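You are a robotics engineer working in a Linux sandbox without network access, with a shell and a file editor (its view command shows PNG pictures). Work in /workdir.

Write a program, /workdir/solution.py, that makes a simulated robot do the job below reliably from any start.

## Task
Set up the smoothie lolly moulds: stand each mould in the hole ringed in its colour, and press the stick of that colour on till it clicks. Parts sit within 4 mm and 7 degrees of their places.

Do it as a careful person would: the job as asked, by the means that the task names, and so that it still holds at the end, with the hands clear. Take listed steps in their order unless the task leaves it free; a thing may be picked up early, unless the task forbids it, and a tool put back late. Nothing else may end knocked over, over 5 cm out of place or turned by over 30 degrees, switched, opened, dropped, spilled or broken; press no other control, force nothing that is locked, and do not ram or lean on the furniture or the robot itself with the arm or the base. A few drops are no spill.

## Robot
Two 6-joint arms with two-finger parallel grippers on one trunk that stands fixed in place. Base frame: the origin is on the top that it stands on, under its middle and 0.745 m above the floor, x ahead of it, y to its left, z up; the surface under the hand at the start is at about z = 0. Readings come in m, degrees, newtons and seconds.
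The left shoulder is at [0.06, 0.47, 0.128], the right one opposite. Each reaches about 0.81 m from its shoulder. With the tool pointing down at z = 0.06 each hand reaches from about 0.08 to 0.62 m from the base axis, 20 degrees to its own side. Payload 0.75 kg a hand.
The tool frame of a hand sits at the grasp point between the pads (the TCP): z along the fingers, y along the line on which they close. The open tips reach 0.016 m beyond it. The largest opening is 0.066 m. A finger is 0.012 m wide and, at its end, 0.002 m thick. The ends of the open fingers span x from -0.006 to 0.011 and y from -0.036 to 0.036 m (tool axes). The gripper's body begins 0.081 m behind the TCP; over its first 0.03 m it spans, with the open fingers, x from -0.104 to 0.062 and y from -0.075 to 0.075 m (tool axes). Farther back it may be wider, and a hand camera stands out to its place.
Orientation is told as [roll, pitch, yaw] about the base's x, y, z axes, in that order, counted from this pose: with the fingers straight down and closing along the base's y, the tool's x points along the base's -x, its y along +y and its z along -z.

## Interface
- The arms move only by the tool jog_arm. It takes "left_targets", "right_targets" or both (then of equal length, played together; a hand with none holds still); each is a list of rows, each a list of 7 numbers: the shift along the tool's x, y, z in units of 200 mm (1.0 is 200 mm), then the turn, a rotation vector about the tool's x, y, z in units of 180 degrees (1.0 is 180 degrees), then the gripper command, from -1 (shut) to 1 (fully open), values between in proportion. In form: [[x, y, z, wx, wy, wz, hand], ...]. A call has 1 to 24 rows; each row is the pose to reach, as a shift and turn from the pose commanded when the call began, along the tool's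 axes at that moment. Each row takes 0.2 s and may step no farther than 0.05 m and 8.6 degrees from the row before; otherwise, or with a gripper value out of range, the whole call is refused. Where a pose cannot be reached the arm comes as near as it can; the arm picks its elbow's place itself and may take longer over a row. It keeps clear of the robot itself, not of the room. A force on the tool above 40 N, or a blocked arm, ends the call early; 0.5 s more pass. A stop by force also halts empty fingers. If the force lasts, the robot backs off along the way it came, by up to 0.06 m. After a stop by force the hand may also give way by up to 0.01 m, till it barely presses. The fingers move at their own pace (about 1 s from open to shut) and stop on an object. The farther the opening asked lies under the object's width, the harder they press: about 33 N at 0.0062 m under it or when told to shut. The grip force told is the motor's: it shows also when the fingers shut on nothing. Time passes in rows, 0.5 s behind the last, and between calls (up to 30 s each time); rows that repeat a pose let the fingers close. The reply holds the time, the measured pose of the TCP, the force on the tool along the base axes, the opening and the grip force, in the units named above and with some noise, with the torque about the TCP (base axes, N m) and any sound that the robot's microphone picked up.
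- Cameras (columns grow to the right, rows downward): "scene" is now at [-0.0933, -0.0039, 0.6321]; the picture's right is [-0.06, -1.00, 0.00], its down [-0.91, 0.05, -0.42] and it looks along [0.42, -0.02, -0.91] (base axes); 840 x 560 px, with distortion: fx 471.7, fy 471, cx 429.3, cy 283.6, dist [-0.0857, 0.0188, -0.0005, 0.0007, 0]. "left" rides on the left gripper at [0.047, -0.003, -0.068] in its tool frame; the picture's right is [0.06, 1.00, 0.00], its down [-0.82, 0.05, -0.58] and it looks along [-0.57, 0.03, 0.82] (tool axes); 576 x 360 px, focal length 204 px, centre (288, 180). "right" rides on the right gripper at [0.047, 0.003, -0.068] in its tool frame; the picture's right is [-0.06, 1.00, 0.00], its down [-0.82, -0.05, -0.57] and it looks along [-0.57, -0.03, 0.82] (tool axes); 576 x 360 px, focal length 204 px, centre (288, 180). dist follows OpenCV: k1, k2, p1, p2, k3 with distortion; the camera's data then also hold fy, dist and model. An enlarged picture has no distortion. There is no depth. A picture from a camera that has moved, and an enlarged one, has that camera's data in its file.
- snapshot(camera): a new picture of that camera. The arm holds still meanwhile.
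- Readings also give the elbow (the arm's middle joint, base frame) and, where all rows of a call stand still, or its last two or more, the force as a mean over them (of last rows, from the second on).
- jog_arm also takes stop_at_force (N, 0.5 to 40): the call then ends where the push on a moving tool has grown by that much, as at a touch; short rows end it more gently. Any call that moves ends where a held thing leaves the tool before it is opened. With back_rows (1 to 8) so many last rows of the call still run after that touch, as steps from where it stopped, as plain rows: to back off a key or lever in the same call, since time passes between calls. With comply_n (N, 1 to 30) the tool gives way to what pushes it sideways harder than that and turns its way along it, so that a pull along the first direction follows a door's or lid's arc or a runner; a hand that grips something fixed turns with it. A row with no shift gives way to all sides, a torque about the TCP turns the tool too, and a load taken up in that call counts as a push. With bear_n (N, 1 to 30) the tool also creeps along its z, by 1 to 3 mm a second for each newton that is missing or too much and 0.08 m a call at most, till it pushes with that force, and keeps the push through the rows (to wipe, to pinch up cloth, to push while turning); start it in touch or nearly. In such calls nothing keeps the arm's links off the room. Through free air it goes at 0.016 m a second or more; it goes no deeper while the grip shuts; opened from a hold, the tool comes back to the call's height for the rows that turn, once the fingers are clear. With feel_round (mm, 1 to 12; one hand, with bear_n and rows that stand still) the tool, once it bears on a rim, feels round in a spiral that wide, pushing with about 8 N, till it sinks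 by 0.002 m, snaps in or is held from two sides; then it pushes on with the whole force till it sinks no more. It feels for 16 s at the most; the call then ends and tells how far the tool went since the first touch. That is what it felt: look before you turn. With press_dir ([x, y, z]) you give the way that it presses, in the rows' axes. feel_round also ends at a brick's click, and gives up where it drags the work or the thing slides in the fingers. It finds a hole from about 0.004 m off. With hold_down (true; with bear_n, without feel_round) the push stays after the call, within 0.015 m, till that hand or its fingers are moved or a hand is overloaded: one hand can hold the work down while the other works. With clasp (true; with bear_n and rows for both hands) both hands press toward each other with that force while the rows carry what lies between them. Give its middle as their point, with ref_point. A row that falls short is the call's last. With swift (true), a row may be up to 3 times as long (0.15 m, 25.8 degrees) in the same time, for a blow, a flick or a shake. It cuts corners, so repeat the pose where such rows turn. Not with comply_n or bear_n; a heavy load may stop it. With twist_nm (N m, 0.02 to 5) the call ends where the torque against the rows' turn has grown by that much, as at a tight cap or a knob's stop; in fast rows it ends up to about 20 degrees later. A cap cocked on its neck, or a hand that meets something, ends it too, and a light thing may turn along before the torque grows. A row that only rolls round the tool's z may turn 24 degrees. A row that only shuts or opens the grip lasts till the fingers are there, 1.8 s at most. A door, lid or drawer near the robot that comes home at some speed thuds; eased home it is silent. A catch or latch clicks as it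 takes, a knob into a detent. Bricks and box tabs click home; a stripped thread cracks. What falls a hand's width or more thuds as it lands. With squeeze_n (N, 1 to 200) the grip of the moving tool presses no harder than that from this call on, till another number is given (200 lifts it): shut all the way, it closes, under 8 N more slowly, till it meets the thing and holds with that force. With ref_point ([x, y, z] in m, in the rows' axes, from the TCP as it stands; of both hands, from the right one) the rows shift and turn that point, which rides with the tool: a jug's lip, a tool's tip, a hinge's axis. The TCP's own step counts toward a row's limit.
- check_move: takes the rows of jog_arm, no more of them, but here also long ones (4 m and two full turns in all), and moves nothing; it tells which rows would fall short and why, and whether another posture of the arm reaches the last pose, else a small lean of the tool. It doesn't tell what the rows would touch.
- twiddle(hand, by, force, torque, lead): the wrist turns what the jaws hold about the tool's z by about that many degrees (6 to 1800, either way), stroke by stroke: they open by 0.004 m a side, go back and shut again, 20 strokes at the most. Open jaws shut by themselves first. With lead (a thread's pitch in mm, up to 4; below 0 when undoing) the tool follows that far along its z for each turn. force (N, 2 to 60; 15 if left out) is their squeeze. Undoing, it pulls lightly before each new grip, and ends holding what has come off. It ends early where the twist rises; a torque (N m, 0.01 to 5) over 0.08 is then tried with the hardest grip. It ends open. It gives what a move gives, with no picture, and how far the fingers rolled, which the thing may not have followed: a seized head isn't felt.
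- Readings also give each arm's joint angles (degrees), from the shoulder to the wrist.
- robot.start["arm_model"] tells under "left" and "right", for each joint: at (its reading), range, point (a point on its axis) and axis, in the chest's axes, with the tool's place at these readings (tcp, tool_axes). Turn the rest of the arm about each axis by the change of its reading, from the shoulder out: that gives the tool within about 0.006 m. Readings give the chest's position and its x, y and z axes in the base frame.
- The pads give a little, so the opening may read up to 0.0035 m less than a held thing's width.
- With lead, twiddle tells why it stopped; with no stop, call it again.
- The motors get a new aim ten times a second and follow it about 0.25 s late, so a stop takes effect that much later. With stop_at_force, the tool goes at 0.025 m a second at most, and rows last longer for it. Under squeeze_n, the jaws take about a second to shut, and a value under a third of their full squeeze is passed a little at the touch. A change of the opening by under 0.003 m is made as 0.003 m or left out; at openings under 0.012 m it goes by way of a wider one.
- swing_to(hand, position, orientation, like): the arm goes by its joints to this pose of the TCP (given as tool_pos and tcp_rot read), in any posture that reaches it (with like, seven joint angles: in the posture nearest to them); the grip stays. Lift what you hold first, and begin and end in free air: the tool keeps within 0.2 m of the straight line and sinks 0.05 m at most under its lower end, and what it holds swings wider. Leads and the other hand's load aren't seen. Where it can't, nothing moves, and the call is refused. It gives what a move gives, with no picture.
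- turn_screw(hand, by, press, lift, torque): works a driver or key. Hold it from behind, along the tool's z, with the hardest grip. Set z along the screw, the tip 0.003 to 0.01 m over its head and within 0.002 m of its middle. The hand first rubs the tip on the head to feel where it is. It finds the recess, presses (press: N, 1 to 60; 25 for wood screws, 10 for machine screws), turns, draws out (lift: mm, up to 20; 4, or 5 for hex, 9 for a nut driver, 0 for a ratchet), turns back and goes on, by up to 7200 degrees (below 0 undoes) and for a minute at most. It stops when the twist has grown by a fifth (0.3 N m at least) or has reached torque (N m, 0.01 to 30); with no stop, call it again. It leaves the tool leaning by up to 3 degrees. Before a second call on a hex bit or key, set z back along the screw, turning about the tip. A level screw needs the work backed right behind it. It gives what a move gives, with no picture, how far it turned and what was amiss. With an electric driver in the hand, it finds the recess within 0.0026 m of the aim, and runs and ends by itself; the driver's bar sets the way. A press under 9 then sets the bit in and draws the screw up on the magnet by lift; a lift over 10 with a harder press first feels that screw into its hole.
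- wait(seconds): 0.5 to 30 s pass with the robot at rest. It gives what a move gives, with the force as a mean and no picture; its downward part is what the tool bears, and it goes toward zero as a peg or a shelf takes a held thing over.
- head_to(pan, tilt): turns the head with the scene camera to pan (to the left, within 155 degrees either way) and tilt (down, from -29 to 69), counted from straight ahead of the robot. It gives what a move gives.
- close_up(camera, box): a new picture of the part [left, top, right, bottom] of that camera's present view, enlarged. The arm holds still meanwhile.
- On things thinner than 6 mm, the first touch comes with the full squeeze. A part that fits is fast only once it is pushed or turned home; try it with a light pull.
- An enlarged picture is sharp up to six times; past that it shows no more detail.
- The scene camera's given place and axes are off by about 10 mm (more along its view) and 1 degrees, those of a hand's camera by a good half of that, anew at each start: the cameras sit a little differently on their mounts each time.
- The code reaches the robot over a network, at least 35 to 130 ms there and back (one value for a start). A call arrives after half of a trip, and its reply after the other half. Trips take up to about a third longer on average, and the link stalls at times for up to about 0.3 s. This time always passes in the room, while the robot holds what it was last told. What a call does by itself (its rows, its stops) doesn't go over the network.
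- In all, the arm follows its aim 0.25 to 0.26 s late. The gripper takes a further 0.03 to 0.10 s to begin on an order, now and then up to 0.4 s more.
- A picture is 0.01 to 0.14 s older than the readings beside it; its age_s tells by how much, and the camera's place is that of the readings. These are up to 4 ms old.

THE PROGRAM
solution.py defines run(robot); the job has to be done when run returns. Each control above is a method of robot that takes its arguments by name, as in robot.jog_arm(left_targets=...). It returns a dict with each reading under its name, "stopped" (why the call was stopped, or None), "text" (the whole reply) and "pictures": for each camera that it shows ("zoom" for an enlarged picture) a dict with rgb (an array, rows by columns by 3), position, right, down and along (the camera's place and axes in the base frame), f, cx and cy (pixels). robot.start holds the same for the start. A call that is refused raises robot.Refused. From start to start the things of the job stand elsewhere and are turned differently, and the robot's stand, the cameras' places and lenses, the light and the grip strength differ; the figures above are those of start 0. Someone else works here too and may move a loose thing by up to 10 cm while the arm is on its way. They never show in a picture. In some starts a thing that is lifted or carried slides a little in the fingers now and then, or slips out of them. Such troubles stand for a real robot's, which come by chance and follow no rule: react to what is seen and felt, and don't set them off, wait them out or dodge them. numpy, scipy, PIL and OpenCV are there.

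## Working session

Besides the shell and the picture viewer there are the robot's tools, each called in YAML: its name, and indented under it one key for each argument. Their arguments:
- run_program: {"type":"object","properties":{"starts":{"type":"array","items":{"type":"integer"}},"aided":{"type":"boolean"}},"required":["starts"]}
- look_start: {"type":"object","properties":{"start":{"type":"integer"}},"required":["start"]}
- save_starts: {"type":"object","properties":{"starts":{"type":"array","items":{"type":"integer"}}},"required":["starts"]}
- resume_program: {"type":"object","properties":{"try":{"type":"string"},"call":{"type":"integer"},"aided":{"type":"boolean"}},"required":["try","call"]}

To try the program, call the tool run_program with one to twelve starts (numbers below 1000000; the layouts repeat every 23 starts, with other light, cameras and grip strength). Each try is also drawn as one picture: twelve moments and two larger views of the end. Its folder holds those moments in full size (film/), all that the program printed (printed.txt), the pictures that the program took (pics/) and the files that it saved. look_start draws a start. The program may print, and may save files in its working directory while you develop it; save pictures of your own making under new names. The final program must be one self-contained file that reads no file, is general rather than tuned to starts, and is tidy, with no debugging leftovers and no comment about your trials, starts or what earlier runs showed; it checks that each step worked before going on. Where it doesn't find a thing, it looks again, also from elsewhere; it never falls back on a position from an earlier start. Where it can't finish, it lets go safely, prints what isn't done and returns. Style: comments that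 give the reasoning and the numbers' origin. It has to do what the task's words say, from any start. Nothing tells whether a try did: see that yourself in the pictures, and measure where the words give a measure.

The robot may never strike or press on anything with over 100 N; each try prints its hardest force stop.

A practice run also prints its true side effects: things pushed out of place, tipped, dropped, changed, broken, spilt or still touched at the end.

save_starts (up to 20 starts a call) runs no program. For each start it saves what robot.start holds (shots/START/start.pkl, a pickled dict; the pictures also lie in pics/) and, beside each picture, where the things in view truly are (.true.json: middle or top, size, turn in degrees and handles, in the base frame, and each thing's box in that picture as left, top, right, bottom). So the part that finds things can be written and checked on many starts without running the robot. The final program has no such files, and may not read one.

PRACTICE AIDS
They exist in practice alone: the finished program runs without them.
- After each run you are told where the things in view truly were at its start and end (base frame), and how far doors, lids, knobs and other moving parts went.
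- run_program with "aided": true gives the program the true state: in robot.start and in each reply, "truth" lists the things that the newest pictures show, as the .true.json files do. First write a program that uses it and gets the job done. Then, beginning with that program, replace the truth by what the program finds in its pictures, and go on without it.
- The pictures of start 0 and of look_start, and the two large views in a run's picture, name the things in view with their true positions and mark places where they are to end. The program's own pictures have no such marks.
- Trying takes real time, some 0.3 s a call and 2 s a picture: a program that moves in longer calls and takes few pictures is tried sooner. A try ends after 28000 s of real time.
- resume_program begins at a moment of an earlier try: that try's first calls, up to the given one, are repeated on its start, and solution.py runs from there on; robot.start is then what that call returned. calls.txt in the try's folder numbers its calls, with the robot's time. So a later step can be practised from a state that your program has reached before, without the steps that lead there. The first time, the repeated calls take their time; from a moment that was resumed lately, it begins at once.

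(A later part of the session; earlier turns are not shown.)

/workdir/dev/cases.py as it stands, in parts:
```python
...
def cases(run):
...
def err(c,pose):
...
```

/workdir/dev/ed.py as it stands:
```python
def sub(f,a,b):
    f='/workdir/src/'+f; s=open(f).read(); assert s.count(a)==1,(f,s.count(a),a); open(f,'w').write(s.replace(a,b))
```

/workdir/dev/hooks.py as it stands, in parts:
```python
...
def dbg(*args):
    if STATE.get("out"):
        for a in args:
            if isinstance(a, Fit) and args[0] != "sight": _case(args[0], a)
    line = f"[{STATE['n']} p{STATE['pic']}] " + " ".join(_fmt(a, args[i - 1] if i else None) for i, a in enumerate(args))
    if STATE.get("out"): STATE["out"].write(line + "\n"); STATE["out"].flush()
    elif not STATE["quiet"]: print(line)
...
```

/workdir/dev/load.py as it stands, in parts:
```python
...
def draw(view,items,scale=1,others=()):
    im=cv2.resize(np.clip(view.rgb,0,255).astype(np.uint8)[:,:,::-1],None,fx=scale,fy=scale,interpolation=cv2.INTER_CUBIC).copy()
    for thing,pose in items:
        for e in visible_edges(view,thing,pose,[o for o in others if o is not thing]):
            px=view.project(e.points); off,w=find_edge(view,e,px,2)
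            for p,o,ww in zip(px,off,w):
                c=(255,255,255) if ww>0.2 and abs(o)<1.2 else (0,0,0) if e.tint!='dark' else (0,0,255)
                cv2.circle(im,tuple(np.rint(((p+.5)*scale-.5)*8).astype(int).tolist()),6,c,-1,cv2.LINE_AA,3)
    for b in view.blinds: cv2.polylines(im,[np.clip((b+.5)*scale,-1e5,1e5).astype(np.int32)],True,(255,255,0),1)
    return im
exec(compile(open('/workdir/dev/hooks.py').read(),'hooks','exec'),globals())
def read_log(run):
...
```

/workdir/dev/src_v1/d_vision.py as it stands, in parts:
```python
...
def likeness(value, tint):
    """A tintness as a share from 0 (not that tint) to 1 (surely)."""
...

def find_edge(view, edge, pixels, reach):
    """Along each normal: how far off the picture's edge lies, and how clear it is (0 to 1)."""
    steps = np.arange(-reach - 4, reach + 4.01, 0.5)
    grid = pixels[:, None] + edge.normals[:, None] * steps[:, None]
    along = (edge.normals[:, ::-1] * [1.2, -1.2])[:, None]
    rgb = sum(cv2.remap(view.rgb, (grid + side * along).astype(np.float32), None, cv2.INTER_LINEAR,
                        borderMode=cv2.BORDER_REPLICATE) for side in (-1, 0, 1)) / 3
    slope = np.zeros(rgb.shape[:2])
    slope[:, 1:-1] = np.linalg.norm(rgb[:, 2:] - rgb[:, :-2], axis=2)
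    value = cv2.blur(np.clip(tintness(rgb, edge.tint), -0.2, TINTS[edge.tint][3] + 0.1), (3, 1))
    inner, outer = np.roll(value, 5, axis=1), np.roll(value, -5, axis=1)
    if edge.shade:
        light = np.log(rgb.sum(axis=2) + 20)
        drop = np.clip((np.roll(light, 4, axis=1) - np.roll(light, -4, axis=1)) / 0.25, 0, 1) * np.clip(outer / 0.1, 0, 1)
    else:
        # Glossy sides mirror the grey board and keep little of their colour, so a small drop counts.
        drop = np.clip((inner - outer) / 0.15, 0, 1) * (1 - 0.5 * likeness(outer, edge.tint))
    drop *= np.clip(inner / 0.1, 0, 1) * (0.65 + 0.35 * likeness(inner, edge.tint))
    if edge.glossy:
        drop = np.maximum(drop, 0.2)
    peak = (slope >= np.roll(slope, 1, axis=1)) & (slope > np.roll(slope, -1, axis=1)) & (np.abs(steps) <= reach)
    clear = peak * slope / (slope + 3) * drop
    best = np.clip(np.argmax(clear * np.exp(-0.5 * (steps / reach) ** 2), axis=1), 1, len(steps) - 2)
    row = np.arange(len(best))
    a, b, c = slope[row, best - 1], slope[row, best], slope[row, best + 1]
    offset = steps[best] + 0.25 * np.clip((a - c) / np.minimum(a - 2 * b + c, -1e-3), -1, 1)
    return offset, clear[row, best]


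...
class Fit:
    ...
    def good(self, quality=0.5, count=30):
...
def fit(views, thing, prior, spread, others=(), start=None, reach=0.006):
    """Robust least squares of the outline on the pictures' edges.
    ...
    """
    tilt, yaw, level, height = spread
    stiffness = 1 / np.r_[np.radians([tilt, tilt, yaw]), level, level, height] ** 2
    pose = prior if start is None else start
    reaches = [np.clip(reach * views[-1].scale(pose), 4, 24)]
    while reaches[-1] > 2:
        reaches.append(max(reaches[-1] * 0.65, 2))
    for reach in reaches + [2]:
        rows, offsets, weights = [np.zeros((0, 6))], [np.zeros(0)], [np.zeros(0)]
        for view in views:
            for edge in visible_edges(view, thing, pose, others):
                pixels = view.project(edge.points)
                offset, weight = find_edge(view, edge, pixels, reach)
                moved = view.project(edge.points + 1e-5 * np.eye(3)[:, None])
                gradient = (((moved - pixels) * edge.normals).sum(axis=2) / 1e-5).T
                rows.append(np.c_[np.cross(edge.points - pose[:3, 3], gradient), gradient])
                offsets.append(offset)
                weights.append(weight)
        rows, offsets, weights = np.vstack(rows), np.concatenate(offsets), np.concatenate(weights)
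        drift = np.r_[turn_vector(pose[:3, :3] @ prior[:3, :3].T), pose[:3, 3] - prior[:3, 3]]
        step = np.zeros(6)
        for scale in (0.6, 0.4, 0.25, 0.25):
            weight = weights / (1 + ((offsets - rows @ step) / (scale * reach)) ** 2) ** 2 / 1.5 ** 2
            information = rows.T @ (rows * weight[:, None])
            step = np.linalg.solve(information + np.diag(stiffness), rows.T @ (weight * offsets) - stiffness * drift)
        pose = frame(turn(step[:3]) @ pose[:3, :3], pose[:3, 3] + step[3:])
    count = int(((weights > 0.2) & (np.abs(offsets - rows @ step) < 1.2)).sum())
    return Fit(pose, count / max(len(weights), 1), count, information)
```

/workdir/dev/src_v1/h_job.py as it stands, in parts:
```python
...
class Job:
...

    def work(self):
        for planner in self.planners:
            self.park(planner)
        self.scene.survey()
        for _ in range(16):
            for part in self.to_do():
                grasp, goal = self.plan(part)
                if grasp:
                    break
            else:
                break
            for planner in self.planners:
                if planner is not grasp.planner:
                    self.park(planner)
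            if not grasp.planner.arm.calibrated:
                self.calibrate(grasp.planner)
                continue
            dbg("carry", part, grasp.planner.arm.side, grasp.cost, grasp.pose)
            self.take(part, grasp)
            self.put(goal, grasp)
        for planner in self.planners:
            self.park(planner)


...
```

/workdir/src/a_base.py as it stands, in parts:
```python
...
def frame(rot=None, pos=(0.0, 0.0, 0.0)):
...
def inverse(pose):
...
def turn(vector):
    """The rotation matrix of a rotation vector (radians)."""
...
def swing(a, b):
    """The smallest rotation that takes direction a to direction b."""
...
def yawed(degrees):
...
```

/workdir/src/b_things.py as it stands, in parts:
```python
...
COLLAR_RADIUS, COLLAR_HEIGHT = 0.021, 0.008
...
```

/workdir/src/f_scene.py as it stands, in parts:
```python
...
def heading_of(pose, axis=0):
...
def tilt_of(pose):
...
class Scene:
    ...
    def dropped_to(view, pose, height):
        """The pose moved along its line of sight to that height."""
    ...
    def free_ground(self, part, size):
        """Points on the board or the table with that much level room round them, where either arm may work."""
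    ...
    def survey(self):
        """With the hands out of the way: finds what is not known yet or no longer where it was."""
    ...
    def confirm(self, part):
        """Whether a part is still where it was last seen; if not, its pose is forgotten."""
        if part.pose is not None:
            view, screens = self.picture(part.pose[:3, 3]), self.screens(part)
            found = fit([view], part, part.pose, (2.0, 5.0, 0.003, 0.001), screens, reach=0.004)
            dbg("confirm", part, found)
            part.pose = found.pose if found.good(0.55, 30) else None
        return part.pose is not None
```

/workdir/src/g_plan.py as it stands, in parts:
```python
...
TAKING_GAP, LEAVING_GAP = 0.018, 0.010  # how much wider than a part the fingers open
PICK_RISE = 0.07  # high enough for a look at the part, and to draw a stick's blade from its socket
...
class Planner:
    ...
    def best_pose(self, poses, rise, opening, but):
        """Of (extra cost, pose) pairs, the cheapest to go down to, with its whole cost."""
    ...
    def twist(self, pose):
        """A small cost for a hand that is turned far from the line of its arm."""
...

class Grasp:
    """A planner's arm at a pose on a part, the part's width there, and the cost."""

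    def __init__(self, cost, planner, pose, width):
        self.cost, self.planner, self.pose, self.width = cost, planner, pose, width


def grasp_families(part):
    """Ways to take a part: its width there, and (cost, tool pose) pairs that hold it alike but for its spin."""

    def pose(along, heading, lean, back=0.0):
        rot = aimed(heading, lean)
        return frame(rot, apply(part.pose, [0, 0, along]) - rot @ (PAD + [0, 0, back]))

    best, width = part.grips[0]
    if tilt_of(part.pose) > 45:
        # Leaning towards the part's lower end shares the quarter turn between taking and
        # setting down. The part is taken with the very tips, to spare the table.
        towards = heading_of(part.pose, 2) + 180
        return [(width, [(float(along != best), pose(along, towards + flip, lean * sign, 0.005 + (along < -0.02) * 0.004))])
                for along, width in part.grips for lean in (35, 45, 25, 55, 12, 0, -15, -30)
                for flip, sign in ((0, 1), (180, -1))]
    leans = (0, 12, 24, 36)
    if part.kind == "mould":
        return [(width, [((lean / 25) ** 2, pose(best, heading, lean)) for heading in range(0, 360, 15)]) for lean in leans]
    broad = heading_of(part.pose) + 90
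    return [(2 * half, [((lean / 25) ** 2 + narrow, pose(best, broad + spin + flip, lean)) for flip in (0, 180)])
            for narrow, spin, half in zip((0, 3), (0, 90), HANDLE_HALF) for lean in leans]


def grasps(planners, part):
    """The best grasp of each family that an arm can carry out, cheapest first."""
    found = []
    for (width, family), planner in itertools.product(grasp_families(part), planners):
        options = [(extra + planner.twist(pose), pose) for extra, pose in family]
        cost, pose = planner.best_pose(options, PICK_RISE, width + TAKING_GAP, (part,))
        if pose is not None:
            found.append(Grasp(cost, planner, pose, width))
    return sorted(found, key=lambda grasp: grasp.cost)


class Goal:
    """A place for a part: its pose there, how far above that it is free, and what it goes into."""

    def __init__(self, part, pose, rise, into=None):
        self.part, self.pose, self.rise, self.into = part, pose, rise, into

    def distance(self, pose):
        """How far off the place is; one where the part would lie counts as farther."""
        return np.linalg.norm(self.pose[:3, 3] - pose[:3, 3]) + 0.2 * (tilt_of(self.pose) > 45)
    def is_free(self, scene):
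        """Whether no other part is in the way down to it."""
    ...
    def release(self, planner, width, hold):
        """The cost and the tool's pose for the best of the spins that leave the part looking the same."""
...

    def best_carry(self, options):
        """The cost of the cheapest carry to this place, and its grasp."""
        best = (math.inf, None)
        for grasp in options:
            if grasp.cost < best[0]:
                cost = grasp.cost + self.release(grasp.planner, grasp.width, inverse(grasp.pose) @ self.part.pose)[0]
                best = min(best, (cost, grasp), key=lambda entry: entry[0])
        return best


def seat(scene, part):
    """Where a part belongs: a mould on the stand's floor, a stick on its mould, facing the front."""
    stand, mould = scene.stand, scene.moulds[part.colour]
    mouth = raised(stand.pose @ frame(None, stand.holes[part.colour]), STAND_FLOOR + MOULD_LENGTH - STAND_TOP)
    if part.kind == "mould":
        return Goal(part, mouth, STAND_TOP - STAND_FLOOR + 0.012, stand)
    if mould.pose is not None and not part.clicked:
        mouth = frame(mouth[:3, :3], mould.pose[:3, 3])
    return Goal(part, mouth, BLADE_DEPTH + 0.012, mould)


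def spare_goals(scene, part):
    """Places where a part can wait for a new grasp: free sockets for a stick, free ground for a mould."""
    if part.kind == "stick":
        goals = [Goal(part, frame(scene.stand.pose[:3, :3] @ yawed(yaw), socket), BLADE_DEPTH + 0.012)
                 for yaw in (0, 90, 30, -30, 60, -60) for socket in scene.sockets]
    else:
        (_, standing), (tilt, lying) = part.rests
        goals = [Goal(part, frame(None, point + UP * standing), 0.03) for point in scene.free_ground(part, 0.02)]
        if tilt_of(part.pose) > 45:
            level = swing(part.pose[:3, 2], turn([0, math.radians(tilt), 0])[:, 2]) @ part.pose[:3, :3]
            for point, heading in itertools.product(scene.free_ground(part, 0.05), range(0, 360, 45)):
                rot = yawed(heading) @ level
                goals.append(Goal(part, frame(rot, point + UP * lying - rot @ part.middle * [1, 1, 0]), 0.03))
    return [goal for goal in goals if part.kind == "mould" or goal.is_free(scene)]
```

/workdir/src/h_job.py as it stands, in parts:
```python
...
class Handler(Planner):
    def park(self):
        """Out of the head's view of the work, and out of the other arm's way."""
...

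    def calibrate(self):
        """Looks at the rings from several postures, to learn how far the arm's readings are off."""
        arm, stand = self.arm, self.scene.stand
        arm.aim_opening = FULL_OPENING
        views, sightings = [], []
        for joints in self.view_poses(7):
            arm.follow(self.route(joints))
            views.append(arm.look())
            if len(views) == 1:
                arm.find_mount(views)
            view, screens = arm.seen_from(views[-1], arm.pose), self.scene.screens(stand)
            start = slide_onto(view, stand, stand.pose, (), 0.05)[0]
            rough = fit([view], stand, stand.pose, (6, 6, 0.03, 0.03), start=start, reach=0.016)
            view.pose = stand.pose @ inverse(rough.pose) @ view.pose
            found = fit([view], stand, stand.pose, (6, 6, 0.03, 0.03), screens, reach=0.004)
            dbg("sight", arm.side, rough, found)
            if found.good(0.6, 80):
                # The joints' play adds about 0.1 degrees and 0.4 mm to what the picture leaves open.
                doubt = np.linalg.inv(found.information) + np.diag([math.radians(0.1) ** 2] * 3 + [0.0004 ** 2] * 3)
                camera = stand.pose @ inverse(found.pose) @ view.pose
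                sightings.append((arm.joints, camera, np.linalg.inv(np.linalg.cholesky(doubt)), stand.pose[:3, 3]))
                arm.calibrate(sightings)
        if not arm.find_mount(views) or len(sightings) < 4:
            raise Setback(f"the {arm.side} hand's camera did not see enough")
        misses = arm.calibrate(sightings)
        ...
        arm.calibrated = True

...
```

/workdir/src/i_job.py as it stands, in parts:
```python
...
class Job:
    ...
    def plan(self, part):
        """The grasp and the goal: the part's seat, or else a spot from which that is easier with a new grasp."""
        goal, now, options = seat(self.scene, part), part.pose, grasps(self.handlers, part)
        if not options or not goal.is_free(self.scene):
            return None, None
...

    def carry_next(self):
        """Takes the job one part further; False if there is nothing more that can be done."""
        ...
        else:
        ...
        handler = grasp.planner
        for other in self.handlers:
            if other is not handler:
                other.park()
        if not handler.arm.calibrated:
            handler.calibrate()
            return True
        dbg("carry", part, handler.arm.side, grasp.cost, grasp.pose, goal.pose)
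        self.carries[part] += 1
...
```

```bash
cd /workdir; cat /tmp/relay.txt; grep -E "SETBACK|OFFSET|entered|pressed|eased|EVENT|carry|END|Trace" runs/013_start9/dbg.txt | sed 's/left_wrist[^|]*|//; s/left_mean[^|]*|//; s/right_wrist_force[^|]*|//' | cut -c1-170
```

```text
== 10 [0.1 0.1 0. ] -178.00000000000003 [('l', np.float64(1.5), 0.035, 'h2/l-30'), ('l', np.float64(1.7), 0.042, 'h2/l-30'), ('l', np.float64(1.9), 0.031, 'h2/l-30'), ('l', np.float64(2.1), 0.031, 'h2/l-15'), ('l', np.float64(2.5), 0.035, 'h-178/l30'), ('l', np.float64(2.9), 0.031, 'h-178/l30'), ('l', np.float64(3.3), 0.042, 'h-178/l30'), ('l', np.float64(3.3), 0.031, 'h-178/l15')]
0 0 4.355738639831543
== 16 [0.  0.2 0. ] -179.0 [('l', np.float64(1.6), 0.035, 'h1/l-30'), ('l', np.float64(1.9), 0.031, 'h1/l-30'), ('l', np.float64(3.0), 0.035, 'h-179/l30'), ('l', np.float64(3.0), 0.031, 'h-179/l30')]
0 0 1.8155641555786133
== 22 [0.  0.2 0. ] 170.0 [('l', np.float64(2.5), 0.031, 'h-10/l-30'), ('l', np.float64(4.2), 0.031, 'h-190/l30')]
0 0 0.9414939880371094
== 4 [0.2 0.4 0. ] 106.0 [('l', np.float64(0.1), 0.042, 'h-74/l-15'), ('l', np.float64(0.2), 0.042, 'h-74/l-30'), ('l', np.float64(0.4), 0.042, 'h-74/l0'), ('l', np.float64(1.0), 0.035, 'h-74/l-15'), ('l', np.float64(1.1), 0.035, 'h-74/l-30'), ('l', np.float64(1.1), 0.031, 'h-74/l0'), ('l', np.float64(1.1), 0.035, 'h-74/l0'), ('l', np.float64(1.3), 0.031, 'h-74/l-15')]
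222 163 105.44414639472961
  6.8 3.1 [0.3 0.2] h45 r0.39 rel94
  6.8 3.1 [0.3 0.2] h45 r0.36 rel90
  6.9 3.1 [0.3 0.2] h45 r0.34 rel94
  7.2 3.1 [0.3 0.2] h45 r0.33 rel98
  7.2 3.0 [0.2 0.2] h45 r0.31 rel102
  7.2 3.0 [0.2 0.2] h45 r0.29 rel107
  7.2 3.5 [0.2 0.2] h0 r0.31 rel57
  7.2 3.0 [0.2 0.2] h45 r0.28 rel113
[31 p21] carry purple-mould left 0.9508 [391.3 236.9  93.4] h-30/l24.0 [314.3 -92.2 104. ] h0/l180.0
[58 p27] carry blue-mould left 0.2364 [226.9 175.5  93.3] h-60/l12.0 [313.7 -24.2 104. ] h0/l180.0
[82 p33] carry green-mould left 0.006381 [457.9 276.3  80.4] h-30/l0.0 [313.2  43.8 104. ] h0/l180.0
[109 p39] carry yellow-mould left 0.9605 [299.5 153.7  93.6] h-45/l24.0 [246.3 -92.7 104. ] h0/l180.0
[137 p45] carry orange-mould left 0.2993 [145.4 206.5  81.5] h-90/l12.0 [245.7 -24.8 104. ] h0/l180.0
[159 p51] carry red-mould left 0.08368 [397.2  71.5  92.5] h-45/l0.0 [245.2  43.2 104. ] h0/l180.0
[202 p64] SETBACK the right hand's camera did not see enough
[235 p84] SETBACK the right hand's camera did not see enough
[267 p104] SETBACK the right hand's camera did not see enough
[300 p124] SETBACK the right hand's camera did not see enough
[333 p144] SETBACK the right hand's camera did not see enough
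[366 p164] SETBACK the right hand's camera did not see enough
[399 p184] SETBACK the right hand's camera did not see enough
[432 p204] SETBACK the right hand's camera did not see enough
[463 p224] SETBACK the right hand's camera did not see enough
[494 p244] SETBACK the right hand's camera did not see enough
[525 p264] SETBACK the right hand's camera did not see enough
[556 p284] SETBACK the right hand's camera did not see enough
[587 p304] SETBACK the right hand's camera did not see enough
[618 p324] SETBACK the right hand's camera did not see enough
[649 p344] SETBACK the right hand's camera did not see enough
[680 p364] SETBACK the right hand's camera did not see enough
[711 p384] SETBACK the right hand's camera did not see enough
[742 p404] SETBACK the right hand's camera did not see enough
[773 p424] SETBACK the right hand's camera did not see enough
[804 p444] SETBACK the right hand's camera did not see enough
[806 p444] END cpu 69.23 clock 1048
```

```bash
cd /workdir; sed -n '/carry red-mould/,/p84\] SETBACK/p' runs/013_start9/dbg.txt | cut -c1-140; tail -22 runs/013_start9/dbg.txt | cut -c1-140 | grep confirm
```

```text
[159 p51] carry red-mould left 0.08368 [397.2  71.5  92.5] h-45/l0.0 [245.2  43.2 104. ] h0/l180.0
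[161 p52] spot red-mould q0.97 n138 d[ 0.2 -0.3  0.2] tilt0.3 TRUE-err[-0.2 -0.2  0.7] t0
[163 p53] spot red-mould q0.91 n171 d[0.1 0.  0.3] tilt1.0 TRUE-err[-0.4  0.4  1. ] t0
[169 p53] at grasp [ 0.3  0.5 -0.9]
[170 p53] gripped 0.0367 17.1
[172 p54] hold red-mould q0.64 n119 d[ 0.3 -0.6 -5.4] tilt1.2 TRUE-err[-0.1 -0.9 -4.6] t1 [ 0.8 -0.  -3.2] h-43/l-0.1
[174 p55] hold red-mould q0.73 n147 d[-0.5  1.3  5.1] tilt0.8 TRUE-err[-0.5  0.7  0.8] t2 [ 2.1  0.2 -8.3] h-43/l0.6
[174 p55] goal stand q1.00 n53 d[-0.1 -0.2  0.2] tilt0.0
[176 p55] over goal [ 0.3 -0.8  1.1]
[178 p56] hold red-mould q0.74 n130 d[ 0.1 -0.4 -0.9] tilt2.3 TRUE-err[ 0.9 -1.   0.1] t1 [ 1.7  0.1 -7.4] h-43/l2.5
[178 p56] goal stand q1.00 n69 d[-0.4 -0.4 -0.1] tilt0.1
[182 p56] set down [ 0.1 -0.1  0.8]
[185 p57] spot red-mould q0.84 n138 d[-0.2  0.8  1.2] tilt0.7 TRUE-err[0.2 0.6 1.3] t1
[189 p58] sight right q0.70 n119 q0.98 n99 d[-11.3   4.7  -2.2] tilt0.6
[192 p59] sight right q0.63 n84 q0.95 n62 d[ 7.6  3.3 12.4] tilt0.2
[194 p60] sight right q0.59 n98 q0.87 n73 d[6.9 3.8 9.6] tilt0.2
[196 p61] sight right q0.45 n57 q0.27 n14 d[  6.8  -9.2 -23.2] tilt1.9
[198 p62] sight right q0.66 n37 q0.97 n31 d[2.2 2.  3.2] tilt0.2
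[200 p63] sight right q0.68 n102 q0.98 n84 d[ 2.7 -3.8 -2.7] tilt0.1
[202 p64] sight right q0.71 n130 q1.00 n106 d[-0.4  2.1 -0.2] tilt0.3
[202 p64] SETBACK the right hand's camera did not see enough
[206 p66] confirm purple-stick q0.91 n158 d[ 0.1 -0.  -0.1] tilt0.6 TRUE-err[ 0.1  0.  -0.6] t0
[207 p67] confirm blue-stick q0.92 n155 d[ 0.1 -0.  -0.2] tilt0.5 TRUE-err[ 0.3 -0.  -0.8] t0
[208 p68] confirm green-stick q0.97 n166 d[ 0.2 -0.1 -0.3] tilt0.5 TRUE-err[ 0.5 -0.2 -1.2] t0
[209 p69] confirm yellow-stick q0.92 n152 d[ 0.  0. -0.] tilt0.4 TRUE-err[ 0.1  0.  -0.5] t0
[210 p70] confirm orange-stick q0.89 n158 d[ 0.2  0.  -0.2] tilt0.6 TRUE-err[ 0.3  0.  -0.8] t0
[211 p71] confirm red-stick q0.96 n168 d[ 0.2 -0.1 -0.3] tilt0.5 TRUE-err[ 0.5 -0.1 -1.1] t0
[212 p72] confirm purple-mould q0.94 n211 d[-0.4  0.3  0.2] tilt0.4 TRUE-err[-0.4  0.2  1.2] t0
[213 p73] confirm blue-mould q0.88 n197 d[-0.8  0.1  0.3] tilt0.3 TRUE-err[-1.   0.3  1.4] t0
[214 p74] confirm green-mould q0.90 n207 d[-0.9  0.   0.3] tilt0.3 TRUE-err[-1.1 -0.6  1.3] t0
[215 p75] confirm yellow-mould q0.95 n212 d[-0.7  0.   0.3] tilt0.4 TRUE-err[-0.4  0.8  1.7] t0
[216 p76] confirm orange-mould q0.96 n214 d[-0.6  0.2  0.3] tilt0.7 TRUE-err[-0.3  0.1  1.5] t0
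[217 p77] confirm red-mould q0.92 n209 d[-0.8 -0.   0.4] tilt0.2 TRUE-err[-0.2  0.1  1.7] t1
[221 p78] sight right q0.70 n121 q1.00 n100 d[ 0.1 -0.2 -0.1] tilt0.3
[224 p79] sight right q0.63 n79 q0.97 n61 d[ 7.4  3.5 13. ] tilt0.1
[226 p80] sight right q0.70 n87 q0.89 n68 d[3.7 2.8 6.9] tilt0.5
[228 p81] sight right q0.66 n125 q0.94 n103 d[5.1 0.8 5.1] tilt0.4
[230 p82] sight right q0.52 n64 q0.98 n54 d[1.1 0.6 2.9] tilt0.1
[233 p83] sight right q0.72 n71 q1.00 n57 d[1.6 0.6 1.3] tilt0.0
[235 p84] sight right q0.65 n102 q0.98 n88 d[1.1 0.2 1.4] tilt0.1
[235 p84] SETBACK the right hand's camera did not see enough
[777 p426] confirm purple-stick q0.94 n164 d[ 0. -0. -0.] tilt0.2 TRUE-err[ 1.8 -0.5 -2.5] t0
[778 p427] confirm blue-stick q0.95 n161 d[ 0. -0. -0.] tilt0.3 TRUE-err[ 1.1 -0.4 -1.9] t0
[779 p428] confirm green-stick q0.97 n168 d[-0.  0.  0.] tilt0.4 TRUE-err[ 0.9 -0.6 -1.8] t0
[780 p429] confirm yellow-stick q0.92 n152 d[-0.  0.  0.] tilt0.4 TRUE-err[ 0.1  0.1 -0.4] t0
[781 p430] confirm orange-stick q0.79 n143 d[ 0.1 -0.1 -0.1] tilt2.8 TRUE-err[ 0.6 -0.3 -2.6] t0
[782 p431] confirm red-stick q0.98 n171 d[ 0. -0.  0.] tilt0.2 TRUE-err[ 1.7 -1.  -2.7] t0
[783 p432] confirm purple-mould q0.98 n221 d[-0.   0.   0.1] tilt0.1 TRUE-err[-2.6  0.4  3.6] t0
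[784 p433] confirm blue-mould q0.91 n206 d[-0.  0.  0.] tilt0.2 TRUE-err[-3.4  0.2  4.1] t0
[785 p434] confirm green-mould q0.91 n211 d[-0. -0.  0.] tilt0.2 TRUE-err[-3.4 -1.1  3.9] t0
[786 p435] confirm yellow-mould q0.96 n218 d[-0.  0.  0.] tilt0.1 TRUE-err[-2.   1.   3.7] t0
[787 p436] confirm orange-mould q0.95 n215 d[-0.  0.  0.] tilt0.3 TRUE-err[-1.9  0.   3.6] t0
[788 p437] confirm red-mould q0.93 n215 d[-0. -0.  0.] tilt0.4 TRUE-err[-1.7 -0.1  3.7] t1
```

View /workdir/runs/013_start9/film.png

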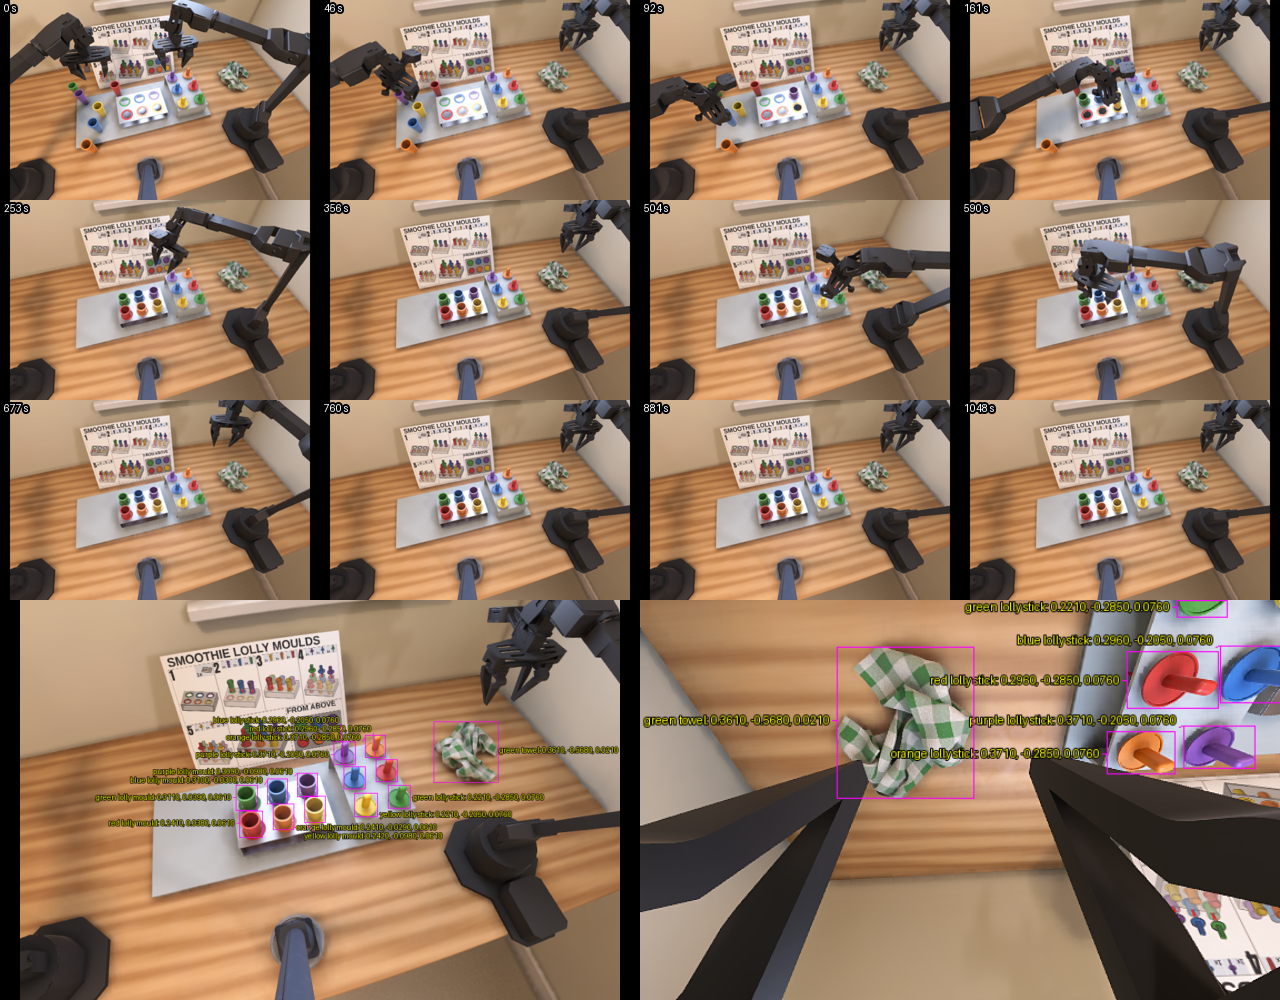

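```bash
cd /workdir/dev && python3 - <<'E'
from ed import sub
sub('h_job.py','found.good(0.6, 80)','found.good(0.6, 50)')
sub('i_job.py','''        if not handler.arm.calibrated:
            handler.calibrate()
            return True
''','')
sub('i_job.py','''                self.scene.survey()
''','''                self.scene.survey()
                self.calibrate()
''')
sub('i_job.py','''    def work(self):''','''    def calibrate(self):
        """Both arms, while the rings are still free; the left one last, as it has the first work to do."""
        for handler in self.handlers[::-1]:
            if not handler.arm.calibrated:
                self.make_room_for(handler)
                handler.calibrate()

    def make_room_for(self, handler):
        for other in self.handlers:
            if other is not handler:
                other.park()

    def work(self):''')
sub('i_job.py','''        for other in self.handlers:
            if other is not handler:
                other.park()
        dbg("carry"''','''        self.make_room_for(handler)
        dbg("carry"''')
sub('f_scene.py','''            part.pose = found.pose if found.good(0.55, 30) else None
''','''            # One picture from so far says little about height, so that is kept.
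            part.pose = self.dropped_to(view, found.pose, part.pose[2, 3]) if found.good(0.55, 30) else None
''')
sub('g_plan.py','''            level = swing(part.pose[:3, 2], turn([0, math.radians(tilt), 0])[:, 2]) @ part.pose[:3, :3]
            for point, heading in itertools.product(scene.free_ground(part, 0.05), range(0, 360, 45)):
''','''            level = yawed(-heading_of(part.pose, 2)) @ part.pose[:3, :3]
            level = swing(level[:, 2], turn([0, math.radians(tilt), 0])[:, 2]) @ level
            for point, heading in itertools.product(list(scene.free_ground(part, 0.05))[::2], range(0, 360, 45)):
''')
s=open('/workdir/src/g_plan.py').read()
a=s.index('class Grasp:'); b=s.index('def grasp_families')
s=s[:a]+'''class Grasp:
    """A family of holds on a part for one arm. Its cost is a lower bound until it has been checked."""

    def __init__(self, planner, part, width, family):
        self.planner, self.part, self.width = planner, part, width
        self.unchecked = [(extra + planner.twist(pose), pose) for extra, pose in family]
        self.cost, self.pose = min(self.unchecked, key=lambda entry: entry[0])

    def check(self):
        """Picks the family's best pose that the hand can go down to, and gives its cost."""
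        if self.unchecked:
            self.cost, self.pose = self.planner.best_pose(self.unchecked, PICK_RISE, self.width + TAKING_GAP, (self.part,))
            self.unchecked = None
        return self.cost


'''+s[b:]
a=s.index('def grasps('); b=s.index('class Goal:')
s=s[:a]+'''def grasps(planners, part):
    """The grasps that are within an arm's reach, the most promising first."""
    found = [Grasp(planner, part, width, family) for width, family in grasp_families(part) for planner in planners]
    return sorted((grasp for grasp in found if grasp.cost < math.inf), key=lambda grasp: grasp.cost)


'''+s[b:]
a=s.index('    def best_carry('); b=s.index('def seat(')
s=s[:a]+'''    def best_carry(self, options, bound=math.inf):
        """The cost of the cheapest carry to this place and its grasp, if that is under the bound."""
        best = None
        for grasp in options:
            if grasp.cost < bound:
                # Setting down depends on the hold alone, not on where the part was taken.
                hold = inverse(grasp.pose) @ self.part.pose
                key = grasp.planner, grasp.width, *np.round(np.r_[hold[:3, 2] * 30, hold[:3, 3] * 500])
                if key not in self.costs:
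                    self.costs[key] = self.release(grasp.planner, grasp.width, hold)[0]
                if grasp.cost + self.costs[key] < bound and grasp.check() + self.costs[key] < bound:
                    bound, best = grasp.cost + self.costs[key], grasp
        return bound if best else math.inf, best


'''+s[b:]
s=s.replace('''        self.part, self.pose, self.rise, self.into = part, pose, rise, into
''','''        self.part, self.pose, self.rise, self.into = part, pose, rise, into
        self.costs = {}
''')
open('/workdir/src/g_plan.py','w').write(s)
s=open('/workdir/src/i_job.py').read()
a=s.index('        goal, now, options = seat('); b=s.index('    def carry_next')
s=s[:a]+'''        goal, now = seat(self.scene, part), part.pose
        options = sorted((grasp for grasp in grasps(self.handlers, part) if grasp.check() < math.inf),
                         key=lambda grasp: grasp.cost)
        if not options or not goal.is_free(self.scene):
            return None, None
        best = goal.best_carry(options) + (goal,)
        between = frame(None, (now[:3, 3] + goal.pose[:3, 3]) / 2)
        # A second carry has its own risks, counted as 3. The longer the search, the less it asks for.
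        for count, spot in enumerate(sorted(spare_goals(self.scene, part), key=lambda spot: spot.distance(between))):
            if best[0] < max(8, options[0].cost + 6) + count / 100:
                break
            first, grasp = spot.best_carry(options[:12], best[0] - 3)
            if grasp:
                part.pose = spot.pose
                second = goal.best_carry(grasps(self.handlers, part), best[0] - 3 - first)[0]
                part.pose = now
                best = min(best, (first + 3 + second, grasp, spot), key=lambda entry: entry[0])
        return best[1:]

'''+s[b:]
open('/workdir/src/i_job.py','w').write(s)
s=open('hooks.py').read()
s=s.replace('''    line = f"[''','''    if args[0] == "SETBACK" and STATE.get("out"):
        STATE.setdefault("sb", []).append(str(args[1]))
        if STATE["sb"].count(str(args[1])) >= 3 or len(STATE["sb"]) > 7: raise RuntimeError("dev stop: " + str(args[1]))
    line = f"[''')
open('hooks.py','w').write(s)
E
cd /workdir; time python3 dev/t_plan.py 10 16 22 4 | cut -c1-430 &
cd /workdir; time python3 dev/t_plan.py 18 7 11 1 | cut -c1-430; wait
```

```text
18 st[0.2 0.1] views [7, 7]: pm:l 2.9+0.9 w31 h-26/l15>h-45/l15 RELAY[0.4 0.5 0. ]; pm:l 0.3+1.5 w42 h-45/l-35>h-150/l49; om:l 1.4+0.4 w35 h-84/l-15>h-135/l-15 RELAY[0.3 0.3 0. ]; om:l 2.0+0.5 w42 h-135/l45>h0/l-40; gs:r 2.9+1.2 w11 h87/l36>h90/l36; rs:r 0.0+0.1 w11 h78/l0>h90/l0 RELAY[ 0.2 -0.1  0.1]; os:r 3.2+2.9 w11 h-259/l36>h-270/l36; ok 14s 29
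7 st[0.2 0. ] views [7, 7]: om:l 1.4+1.1 w31 h-85/l0>h-135/l0 RELAY[0.2 0.2 0. ]; om:l 2.1+0.7 w42 h-135/l45>h0/l-39; rs:r 2.9+3.8 w11 h78/l36>h90/l36; os:r 1.6+2.5 w11 h-259/l24>h-270/l24; ok 11s 25
11 st[ 0.3 -0.1] views [7, 7]: pm:l 0.0+0.1 w42 h-45/l0>h-60/l0 RELAY[0.4 0.  0.1]; ok 4s 14
1 st[0.2 0.1] views [7, 7]: gs:r 2.9+1.3 w11 h87/l36>h90/l36; rs:r 0.0+0.1 w11 h78/l0>h90/l0 RELAY[ 0.2 -0.1  0.1]; os:r 3.2+2.9 w11 h-259/l36>h-270/l36; ok 3s 15
10 st[ 0.3 -0. ] views [7, 7]: bm:l 2.1+1.5 w31 h2/l-15>h-225/l-15 RELAY[0.4 0.4 0. ]; bm:l 0.2+1.4 w42 h-45/l-35>h-135/l49; ok 10s 9
16 st[0.2 0. ] views [7, 7]: bm:l 1.6+0.2 w35 h1/l-30>h45/l-30 RELAY[0.3 0.4 0. ]; bm:l 1.0+2.6 w42 h-135/l-25>h-120/l59; om:l 2.2+0.7 w31 h-98/l-15>h-135/l-15 RELAY[0.3 0.2 0. ]; om:l 2.0+0.7 w42 h-135/l45>h0/l-40; rs:r 2.9+3.8 w11 h78/l36>h90/l36; os:r 1.6+2.6 w11 h-259/l24>h-270/l24; ok 15s 25
22 st[ 0.2 -0. ] views [7, 7]: NO-blue-mould gm:l 1.9+1.0 w42 h-75/l35>h30/l-49; NO-blue-mould NO-blue-mould bm:l 2.5+1.0 w31 h-10/l-30>h-90/l-30 RELAY[0.4 0.4 0. ]; bm:l 2.0+1.5 w42 h-90/l45>h75/l-40; rs:r 1.3+3.3 w11 h78/l24>h90/l24; ok 11s 18
4 st[ 0.2 -0. ] views [7, 7]: om:l 0.4+0.3 w42 h-74/l0>h-135/l0 RELAY[0.2 0.2 0. ]; om:l 2.2+0.9 w42 h-135/l45>h15/l-40; rs:r 1.3+3.3 w11 h78/l24>h90/l24; ok 16s 31
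real	0m33.851s
user	0m29.157s
sys	0m0.215s

real	0m55.456s
user	0m46.973s
sys	0m0.260s
```

```bash
cd /workdir/dev && python3 cases.py 13 3 190,40,390,270 172 174 178
```

```text
(no output)
```

View /tmp/show.png

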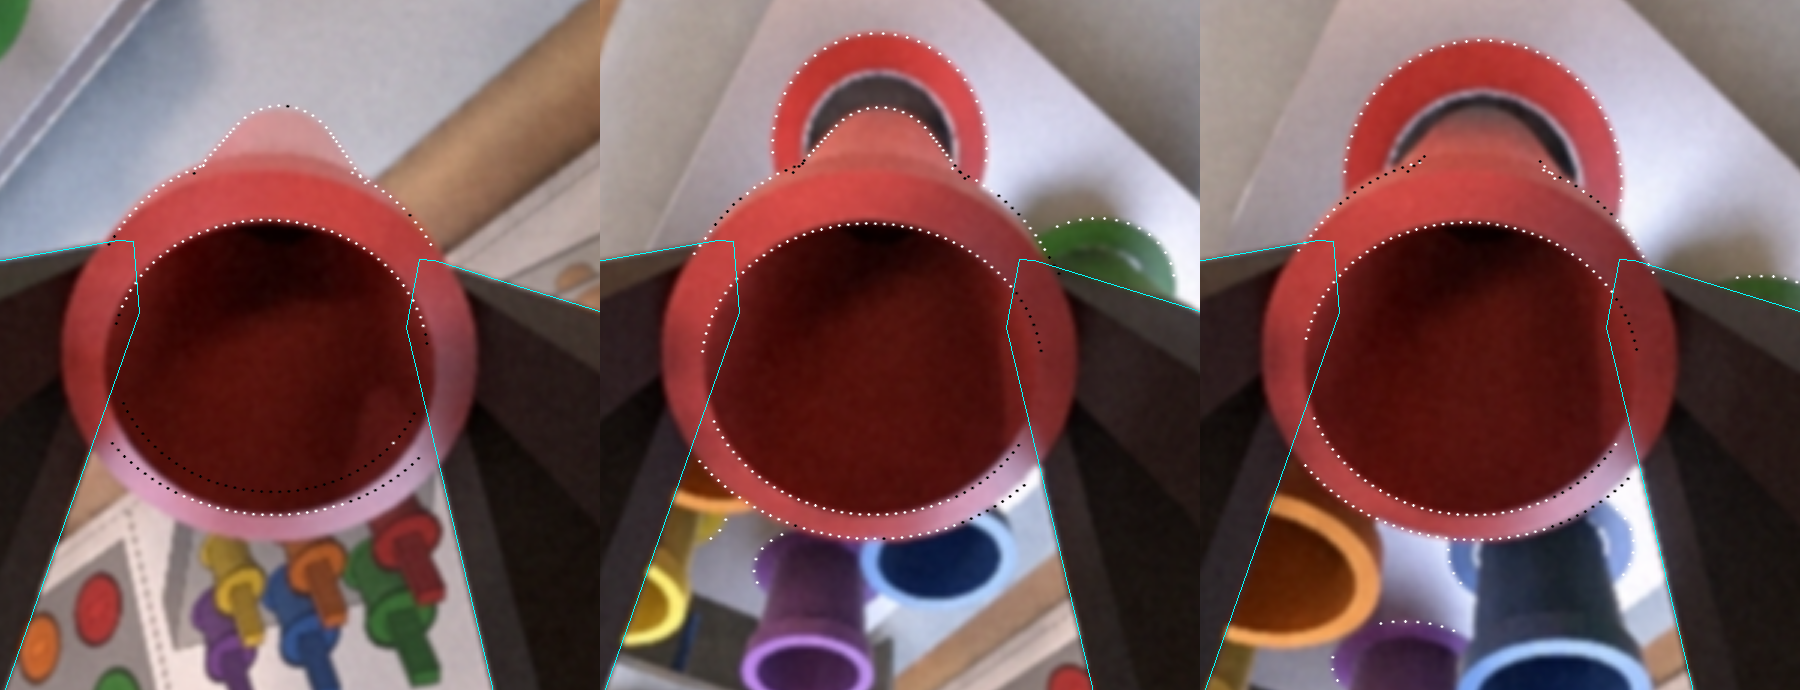

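```bash
cd /workdir/dev && cat > bench.py <<'E'
from cases import *
import load
RUNS=[11,12,13]
C=[c for r in RUNS for c in cases(r) if c['tag'] in('hold','spot') and c['truth']]
for c in C: c['v']=c['view']()
def true_pose(c):
    # resting parts are upright; position from the truth
    t=c['truth']; sp=c['stand']; p=yawed(heading_of(sp))@(np.array(t['centre'])-np.r_[c['st']['centre'][:2],.062])+sp[:3,3]
    return p
def bench(kind='mould',tags=('hold','spot'),show=False,**k):
    old={n:getattr(load,n) for n in k}
    for n,v in k.items(): setattr(load,n,v)
    out=''
    for tag in tags:
        rng=np.random.default_rng(0); E=[]
        for c in C:
            if c['tag']!=tag or c['thing'].kind!=kind: continue
            th=type(c['thing'])(c['thing'].colour); pr=c['prior']
            if tag=='hold': pr=frame(turn(rng.normal(0,.025,3))@pr[:3,:3],pr[:3,3]+rng.normal(0,.001,3))
            f=load.fit([c['v']],th,pr,(3,3,.004,.004) if tag=='hold' else c['spread'],c['others'],reach=.005); e=err(c,f.pose)
            E.append((np.hypot(*e[:2]),abs(e[2]),e[2],f.quality,abs(tilt_of(f.pose)-c['truth']['tilt'])))
            if show and (E[-1][0]>1.8 or E[-1][1]>2): print(tag,c['n'],th.colour,e,round(f.quality,2))
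        E=np.array(E); out+=f' {tag} n{len(E)} xy {np.sqrt((E[:,0]**2).mean()):.2f}/{E[:,0].max():.1f} z {np.sqrt((E[:,1]**2).mean()):.2f}/{E[:,1].max():.1f} bias {E[:,2].mean():.2f} q {E[:,3].mean():.3f}/{E[:,3].min():.2f} tilt {E[:,4].mean():.2f} |'
    for n,v in old.items(): setattr(load,n,v)
    print(k,out,flush=True)
if __name__=='__main__':
    bench(show=False)
    for h in (.004,.006): bench(COLLAR_HEIGHT=h)
    bench('stick')
E
python3 bench.py
python3 - <<'E'
from ed import sub
s=open('/workdir/src/d_vision.py').read()
a=s.index('    if edge.shade:\n        light'); b=s.index('    best = np.clip(np.argmax(clear')
s=s[:a]+'''    if edge.shade:
        light = np.log(rgb.sum(axis=2) + 20)
        drop = np.clip((np.roll(light, 4, axis=1) - np.roll(light, -4, axis=1)) / 0.25, 0, 1) * np.clip(outer / 0.1, 0, 1)
    else:
        # Glossy sides mirror the grey board and keep little of their colour, so a small drop counts.
        drop = np.clip((inner - outer) / 0.15, 0, 1) * (1 - 0.5 * likeness(outer, edge.tint))
        drop *= np.clip(inner / 0.1, 0, 1) * (0.65 + 0.35 * likeness(inner, edge.tint))
    peak = (slope >= np.roll(slope, 1, axis=1)) & (slope > np.roll(slope, -1, axis=1)) & (np.abs(steps) <= reach)
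    # An outline is a sharp step; colour that fades over a curved side is not.
    step = np.maximum(slope - SHARP * (np.roll(slope, 6, axis=1) + np.roll(slope, -6, axis=1)), 0)
    tinted = peak * step / (step + KNEE) * drop
    clear = np.maximum(tinted, edge.glossy * GLOSS * peak * step / (step + KNEE))
'''+s[b:]
s=s.replace('return offset, clear[row, best]','return offset, clear[row, best], tinted[row, best] > 0.2')
s=s.replace('def find_edge(','SHARP, KNEE, GLOSS = 0.5, 2.0, 0.5\n\n\ndef find_edge(')
s=s.replace('''        rows, offsets, weights = [np.zeros((0, 6))], [np.zeros(0)], [np.zeros(0)]
''','''        rows, offsets, weights, sure = [np.zeros((0, 6))], [np.zeros(0)], [np.zeros(0)], [np.zeros(0, bool)]
''').replace('offset, weight = find_edge','offset, weight, tinted = find_edge').replace('''                weights.append(weight)
''','''                weights.append(weight)
                sure.append(tinted)
''').replace('((weights > 0.2) & (','(np.concatenate(sure) & (')
open('/workdir/src/d_vision.py','w').write(s)
s=open('load.py').read().replace('off,w=find_edge(view,e,px,2)','off,_,w=find_edge(view,e,px,2)'); open('load.py','w').write(s)
E
cat > b1.py <<'E'
from bench import *
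bench(SHARP=0,KNEE=3,GLOSS=.2)
bench()
bench(GLOSS=.3);bench(GLOSS=.8)
for h in (.004,.005,.006): bench(COLLAR_HEIGHT=h)
bench('stick')
E
python3 b1.py
```

```text
{}  hold n54 xy 2.06/8.2 z 1.18/4.6 bias -0.23 q 0.727/0.43 tilt 1.02 | spot n54 xy 0.65/1.1 z 1.08/1.6 bias 1.04 q 0.890/0.70 tilt 0.51 |
{'COLLAR_HEIGHT': 0.004}  hold n54 xy 2.06/8.6 z 1.25/4.7 bias -0.08 q 0.714/0.43 tilt 1.06 | spot n54 xy 0.68/1.2 z 1.11/1.6 bias 1.07 q 0.886/0.68 tilt 0.53 |
{'COLLAR_HEIGHT': 0.006}  hold n54 xy 2.02/8.6 z 1.22/4.7 bias -0.11 q 0.717/0.43 tilt 1.04 | spot n54 xy 0.68/1.2 z 1.12/1.6 bias 1.08 q 0.893/0.70 tilt 0.52 |
{}  hold n7 xy 0.69/1.4 z 0.78/1.2 bias -0.66 q 0.759/0.66 tilt 0.64 | spot n4 xy 0.84/1.6 z 1.87/3.5 bias -1.35 q 0.791/0.70 tilt 0.30 |
{'SHARP': 0, 'KNEE': 3, 'GLOSS': 0.2}  hold n54 xy 2.15/8.6 z 0.81/4.2 bias -0.02 q 0.753/0.41 tilt 1.00 | spot n54 xy 0.65/1.1 z 1.06/1.6 bias 1.03 q 0.889/0.69 tilt 0.52 |
{}  hold n54 xy 1.75/6.1 z 0.82/3.3 bias 0.15 q 0.735/0.39 tilt 0.86 | spot n54 xy 0.69/1.2 z 1.12/1.8 bias 1.07 q 0.877/0.69 tilt 0.53 |
{'GLOSS': 0.3}  hold n54 xy 2.12/8.4 z 0.84/4.0 bias -0.04 q 0.742/0.37 tilt 1.01 | spot n54 xy 0.65/1.1 z 1.08/1.6 bias 1.04 q 0.877/0.69 tilt 0.52 |
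{'GLOSS': 0.8}  hold n54 xy 1.81/8.5 z 0.82/2.3 bias 0.26 q 0.725/0.37 tilt 0.85 | spot n54 xy 0.75/1.4 z 1.19/1.9 bias 1.14 q 0.876/0.69 tilt 0.55 |
{'COLLAR_HEIGHT': 0.004}  hold n54 xy 2.05/9.3 z 1.13/5.7 bias 0.44 q 0.713/0.40 tilt 0.90 | spot n54 xy 0.73/1.3 z 1.16/1.8 bias 1.10 q 0.877/0.67 tilt 0.54 |
{'COLLAR_HEIGHT': 0.005}  hold n54 xy 1.97/9.1 z 1.08/5.5 bias 0.40 q 0.720/0.40 tilt 0.87 | spot n54 xy 0.72/1.3 z 1.15/1.8 bias 1.10 q 0.877/0.67 tilt 0.55 |
{'COLLAR_HEIGHT': 0.006}  hold n54 xy 1.66/6.5 z 0.89/3.5 bias 0.39 q 0.730/0.41 tilt 0.81 | spot n54 xy 0.72/1.3 z 1.16/1.8 bias 1.11 q 0.881/0.68 tilt 0.53 |
{}  hold n7 xy 0.69/1.4 z 0.78/1.2 bias -0.66 q 0.750/0.65 tilt 0.64 | spot n4 xy 1.67/3.0 z 2.73/4.0 bias -2.26 q 0.659/0.59 tilt 0.25 |
```

```bash
cd /workdir/dev && cat > b1.py <<'E'
from bench import *
ims=[]; _f=load.fit
def spy(v,th,pr,*a,**k):
    f=_f(v,th,pr,*a,**k); c=[c for c in C if c['v'] is v[0]][0]; e=err(c,f.pose)
    if np.hypot(*e[:2])>2.2 or abs(e[2])>2.5: ims.append(draw(v[0],[(th,f.pose)],2,c['others'])[70:520,410:750])
    return f
load.fit=spy
bench(tags=('hold',),show=True,COLLAR_HEIGHT=.007)
while len(ims)%5: ims.append(ims[0]*0)
cv2.imwrite('/tmp/show.png',np.vstack([np.hstack(ims[i:i+5]) for i in range(0,min(len(ims),10),5)]))
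E
python3 b1.py
```

```text
hold 62 purple [ 0.8 -2.2 -1. ] 0.8
hold 82 blue [ 1.2 -1.8 -0.3] 0.7
hold 86 blue [ 0.6 -2.4 -1.1] 0.8
hold 84 blue [ 1.2 -2.4 -0.4] 0.7
hold 89 blue [ 0.3 -2.2 -0.2] 0.8
hold 40 purple [ 2.3 -1.5 -0.7] 0.64
hold 48 purple [ 0.4 -2.1  0.4] 0.7
hold 92 green [ 2.2 -1.7 -1. ] 0.71
hold 94 green [ 0.7 -2.1 -0.5] 0.7
hold 101 green [ 0.5 -3.1 -1.1] 0.77
hold 152 orange [-8.2  1.7  4.1] 0.39
hold 178 red [ 0.7 -1.9 -0.3] 0.76
{'COLLAR_HEIGHT': 0.007}  hold n54 xy 1.81/8.4 z 0.89/4.1 bias 0.29 q 0.740/0.39 tilt 0.82 |
```

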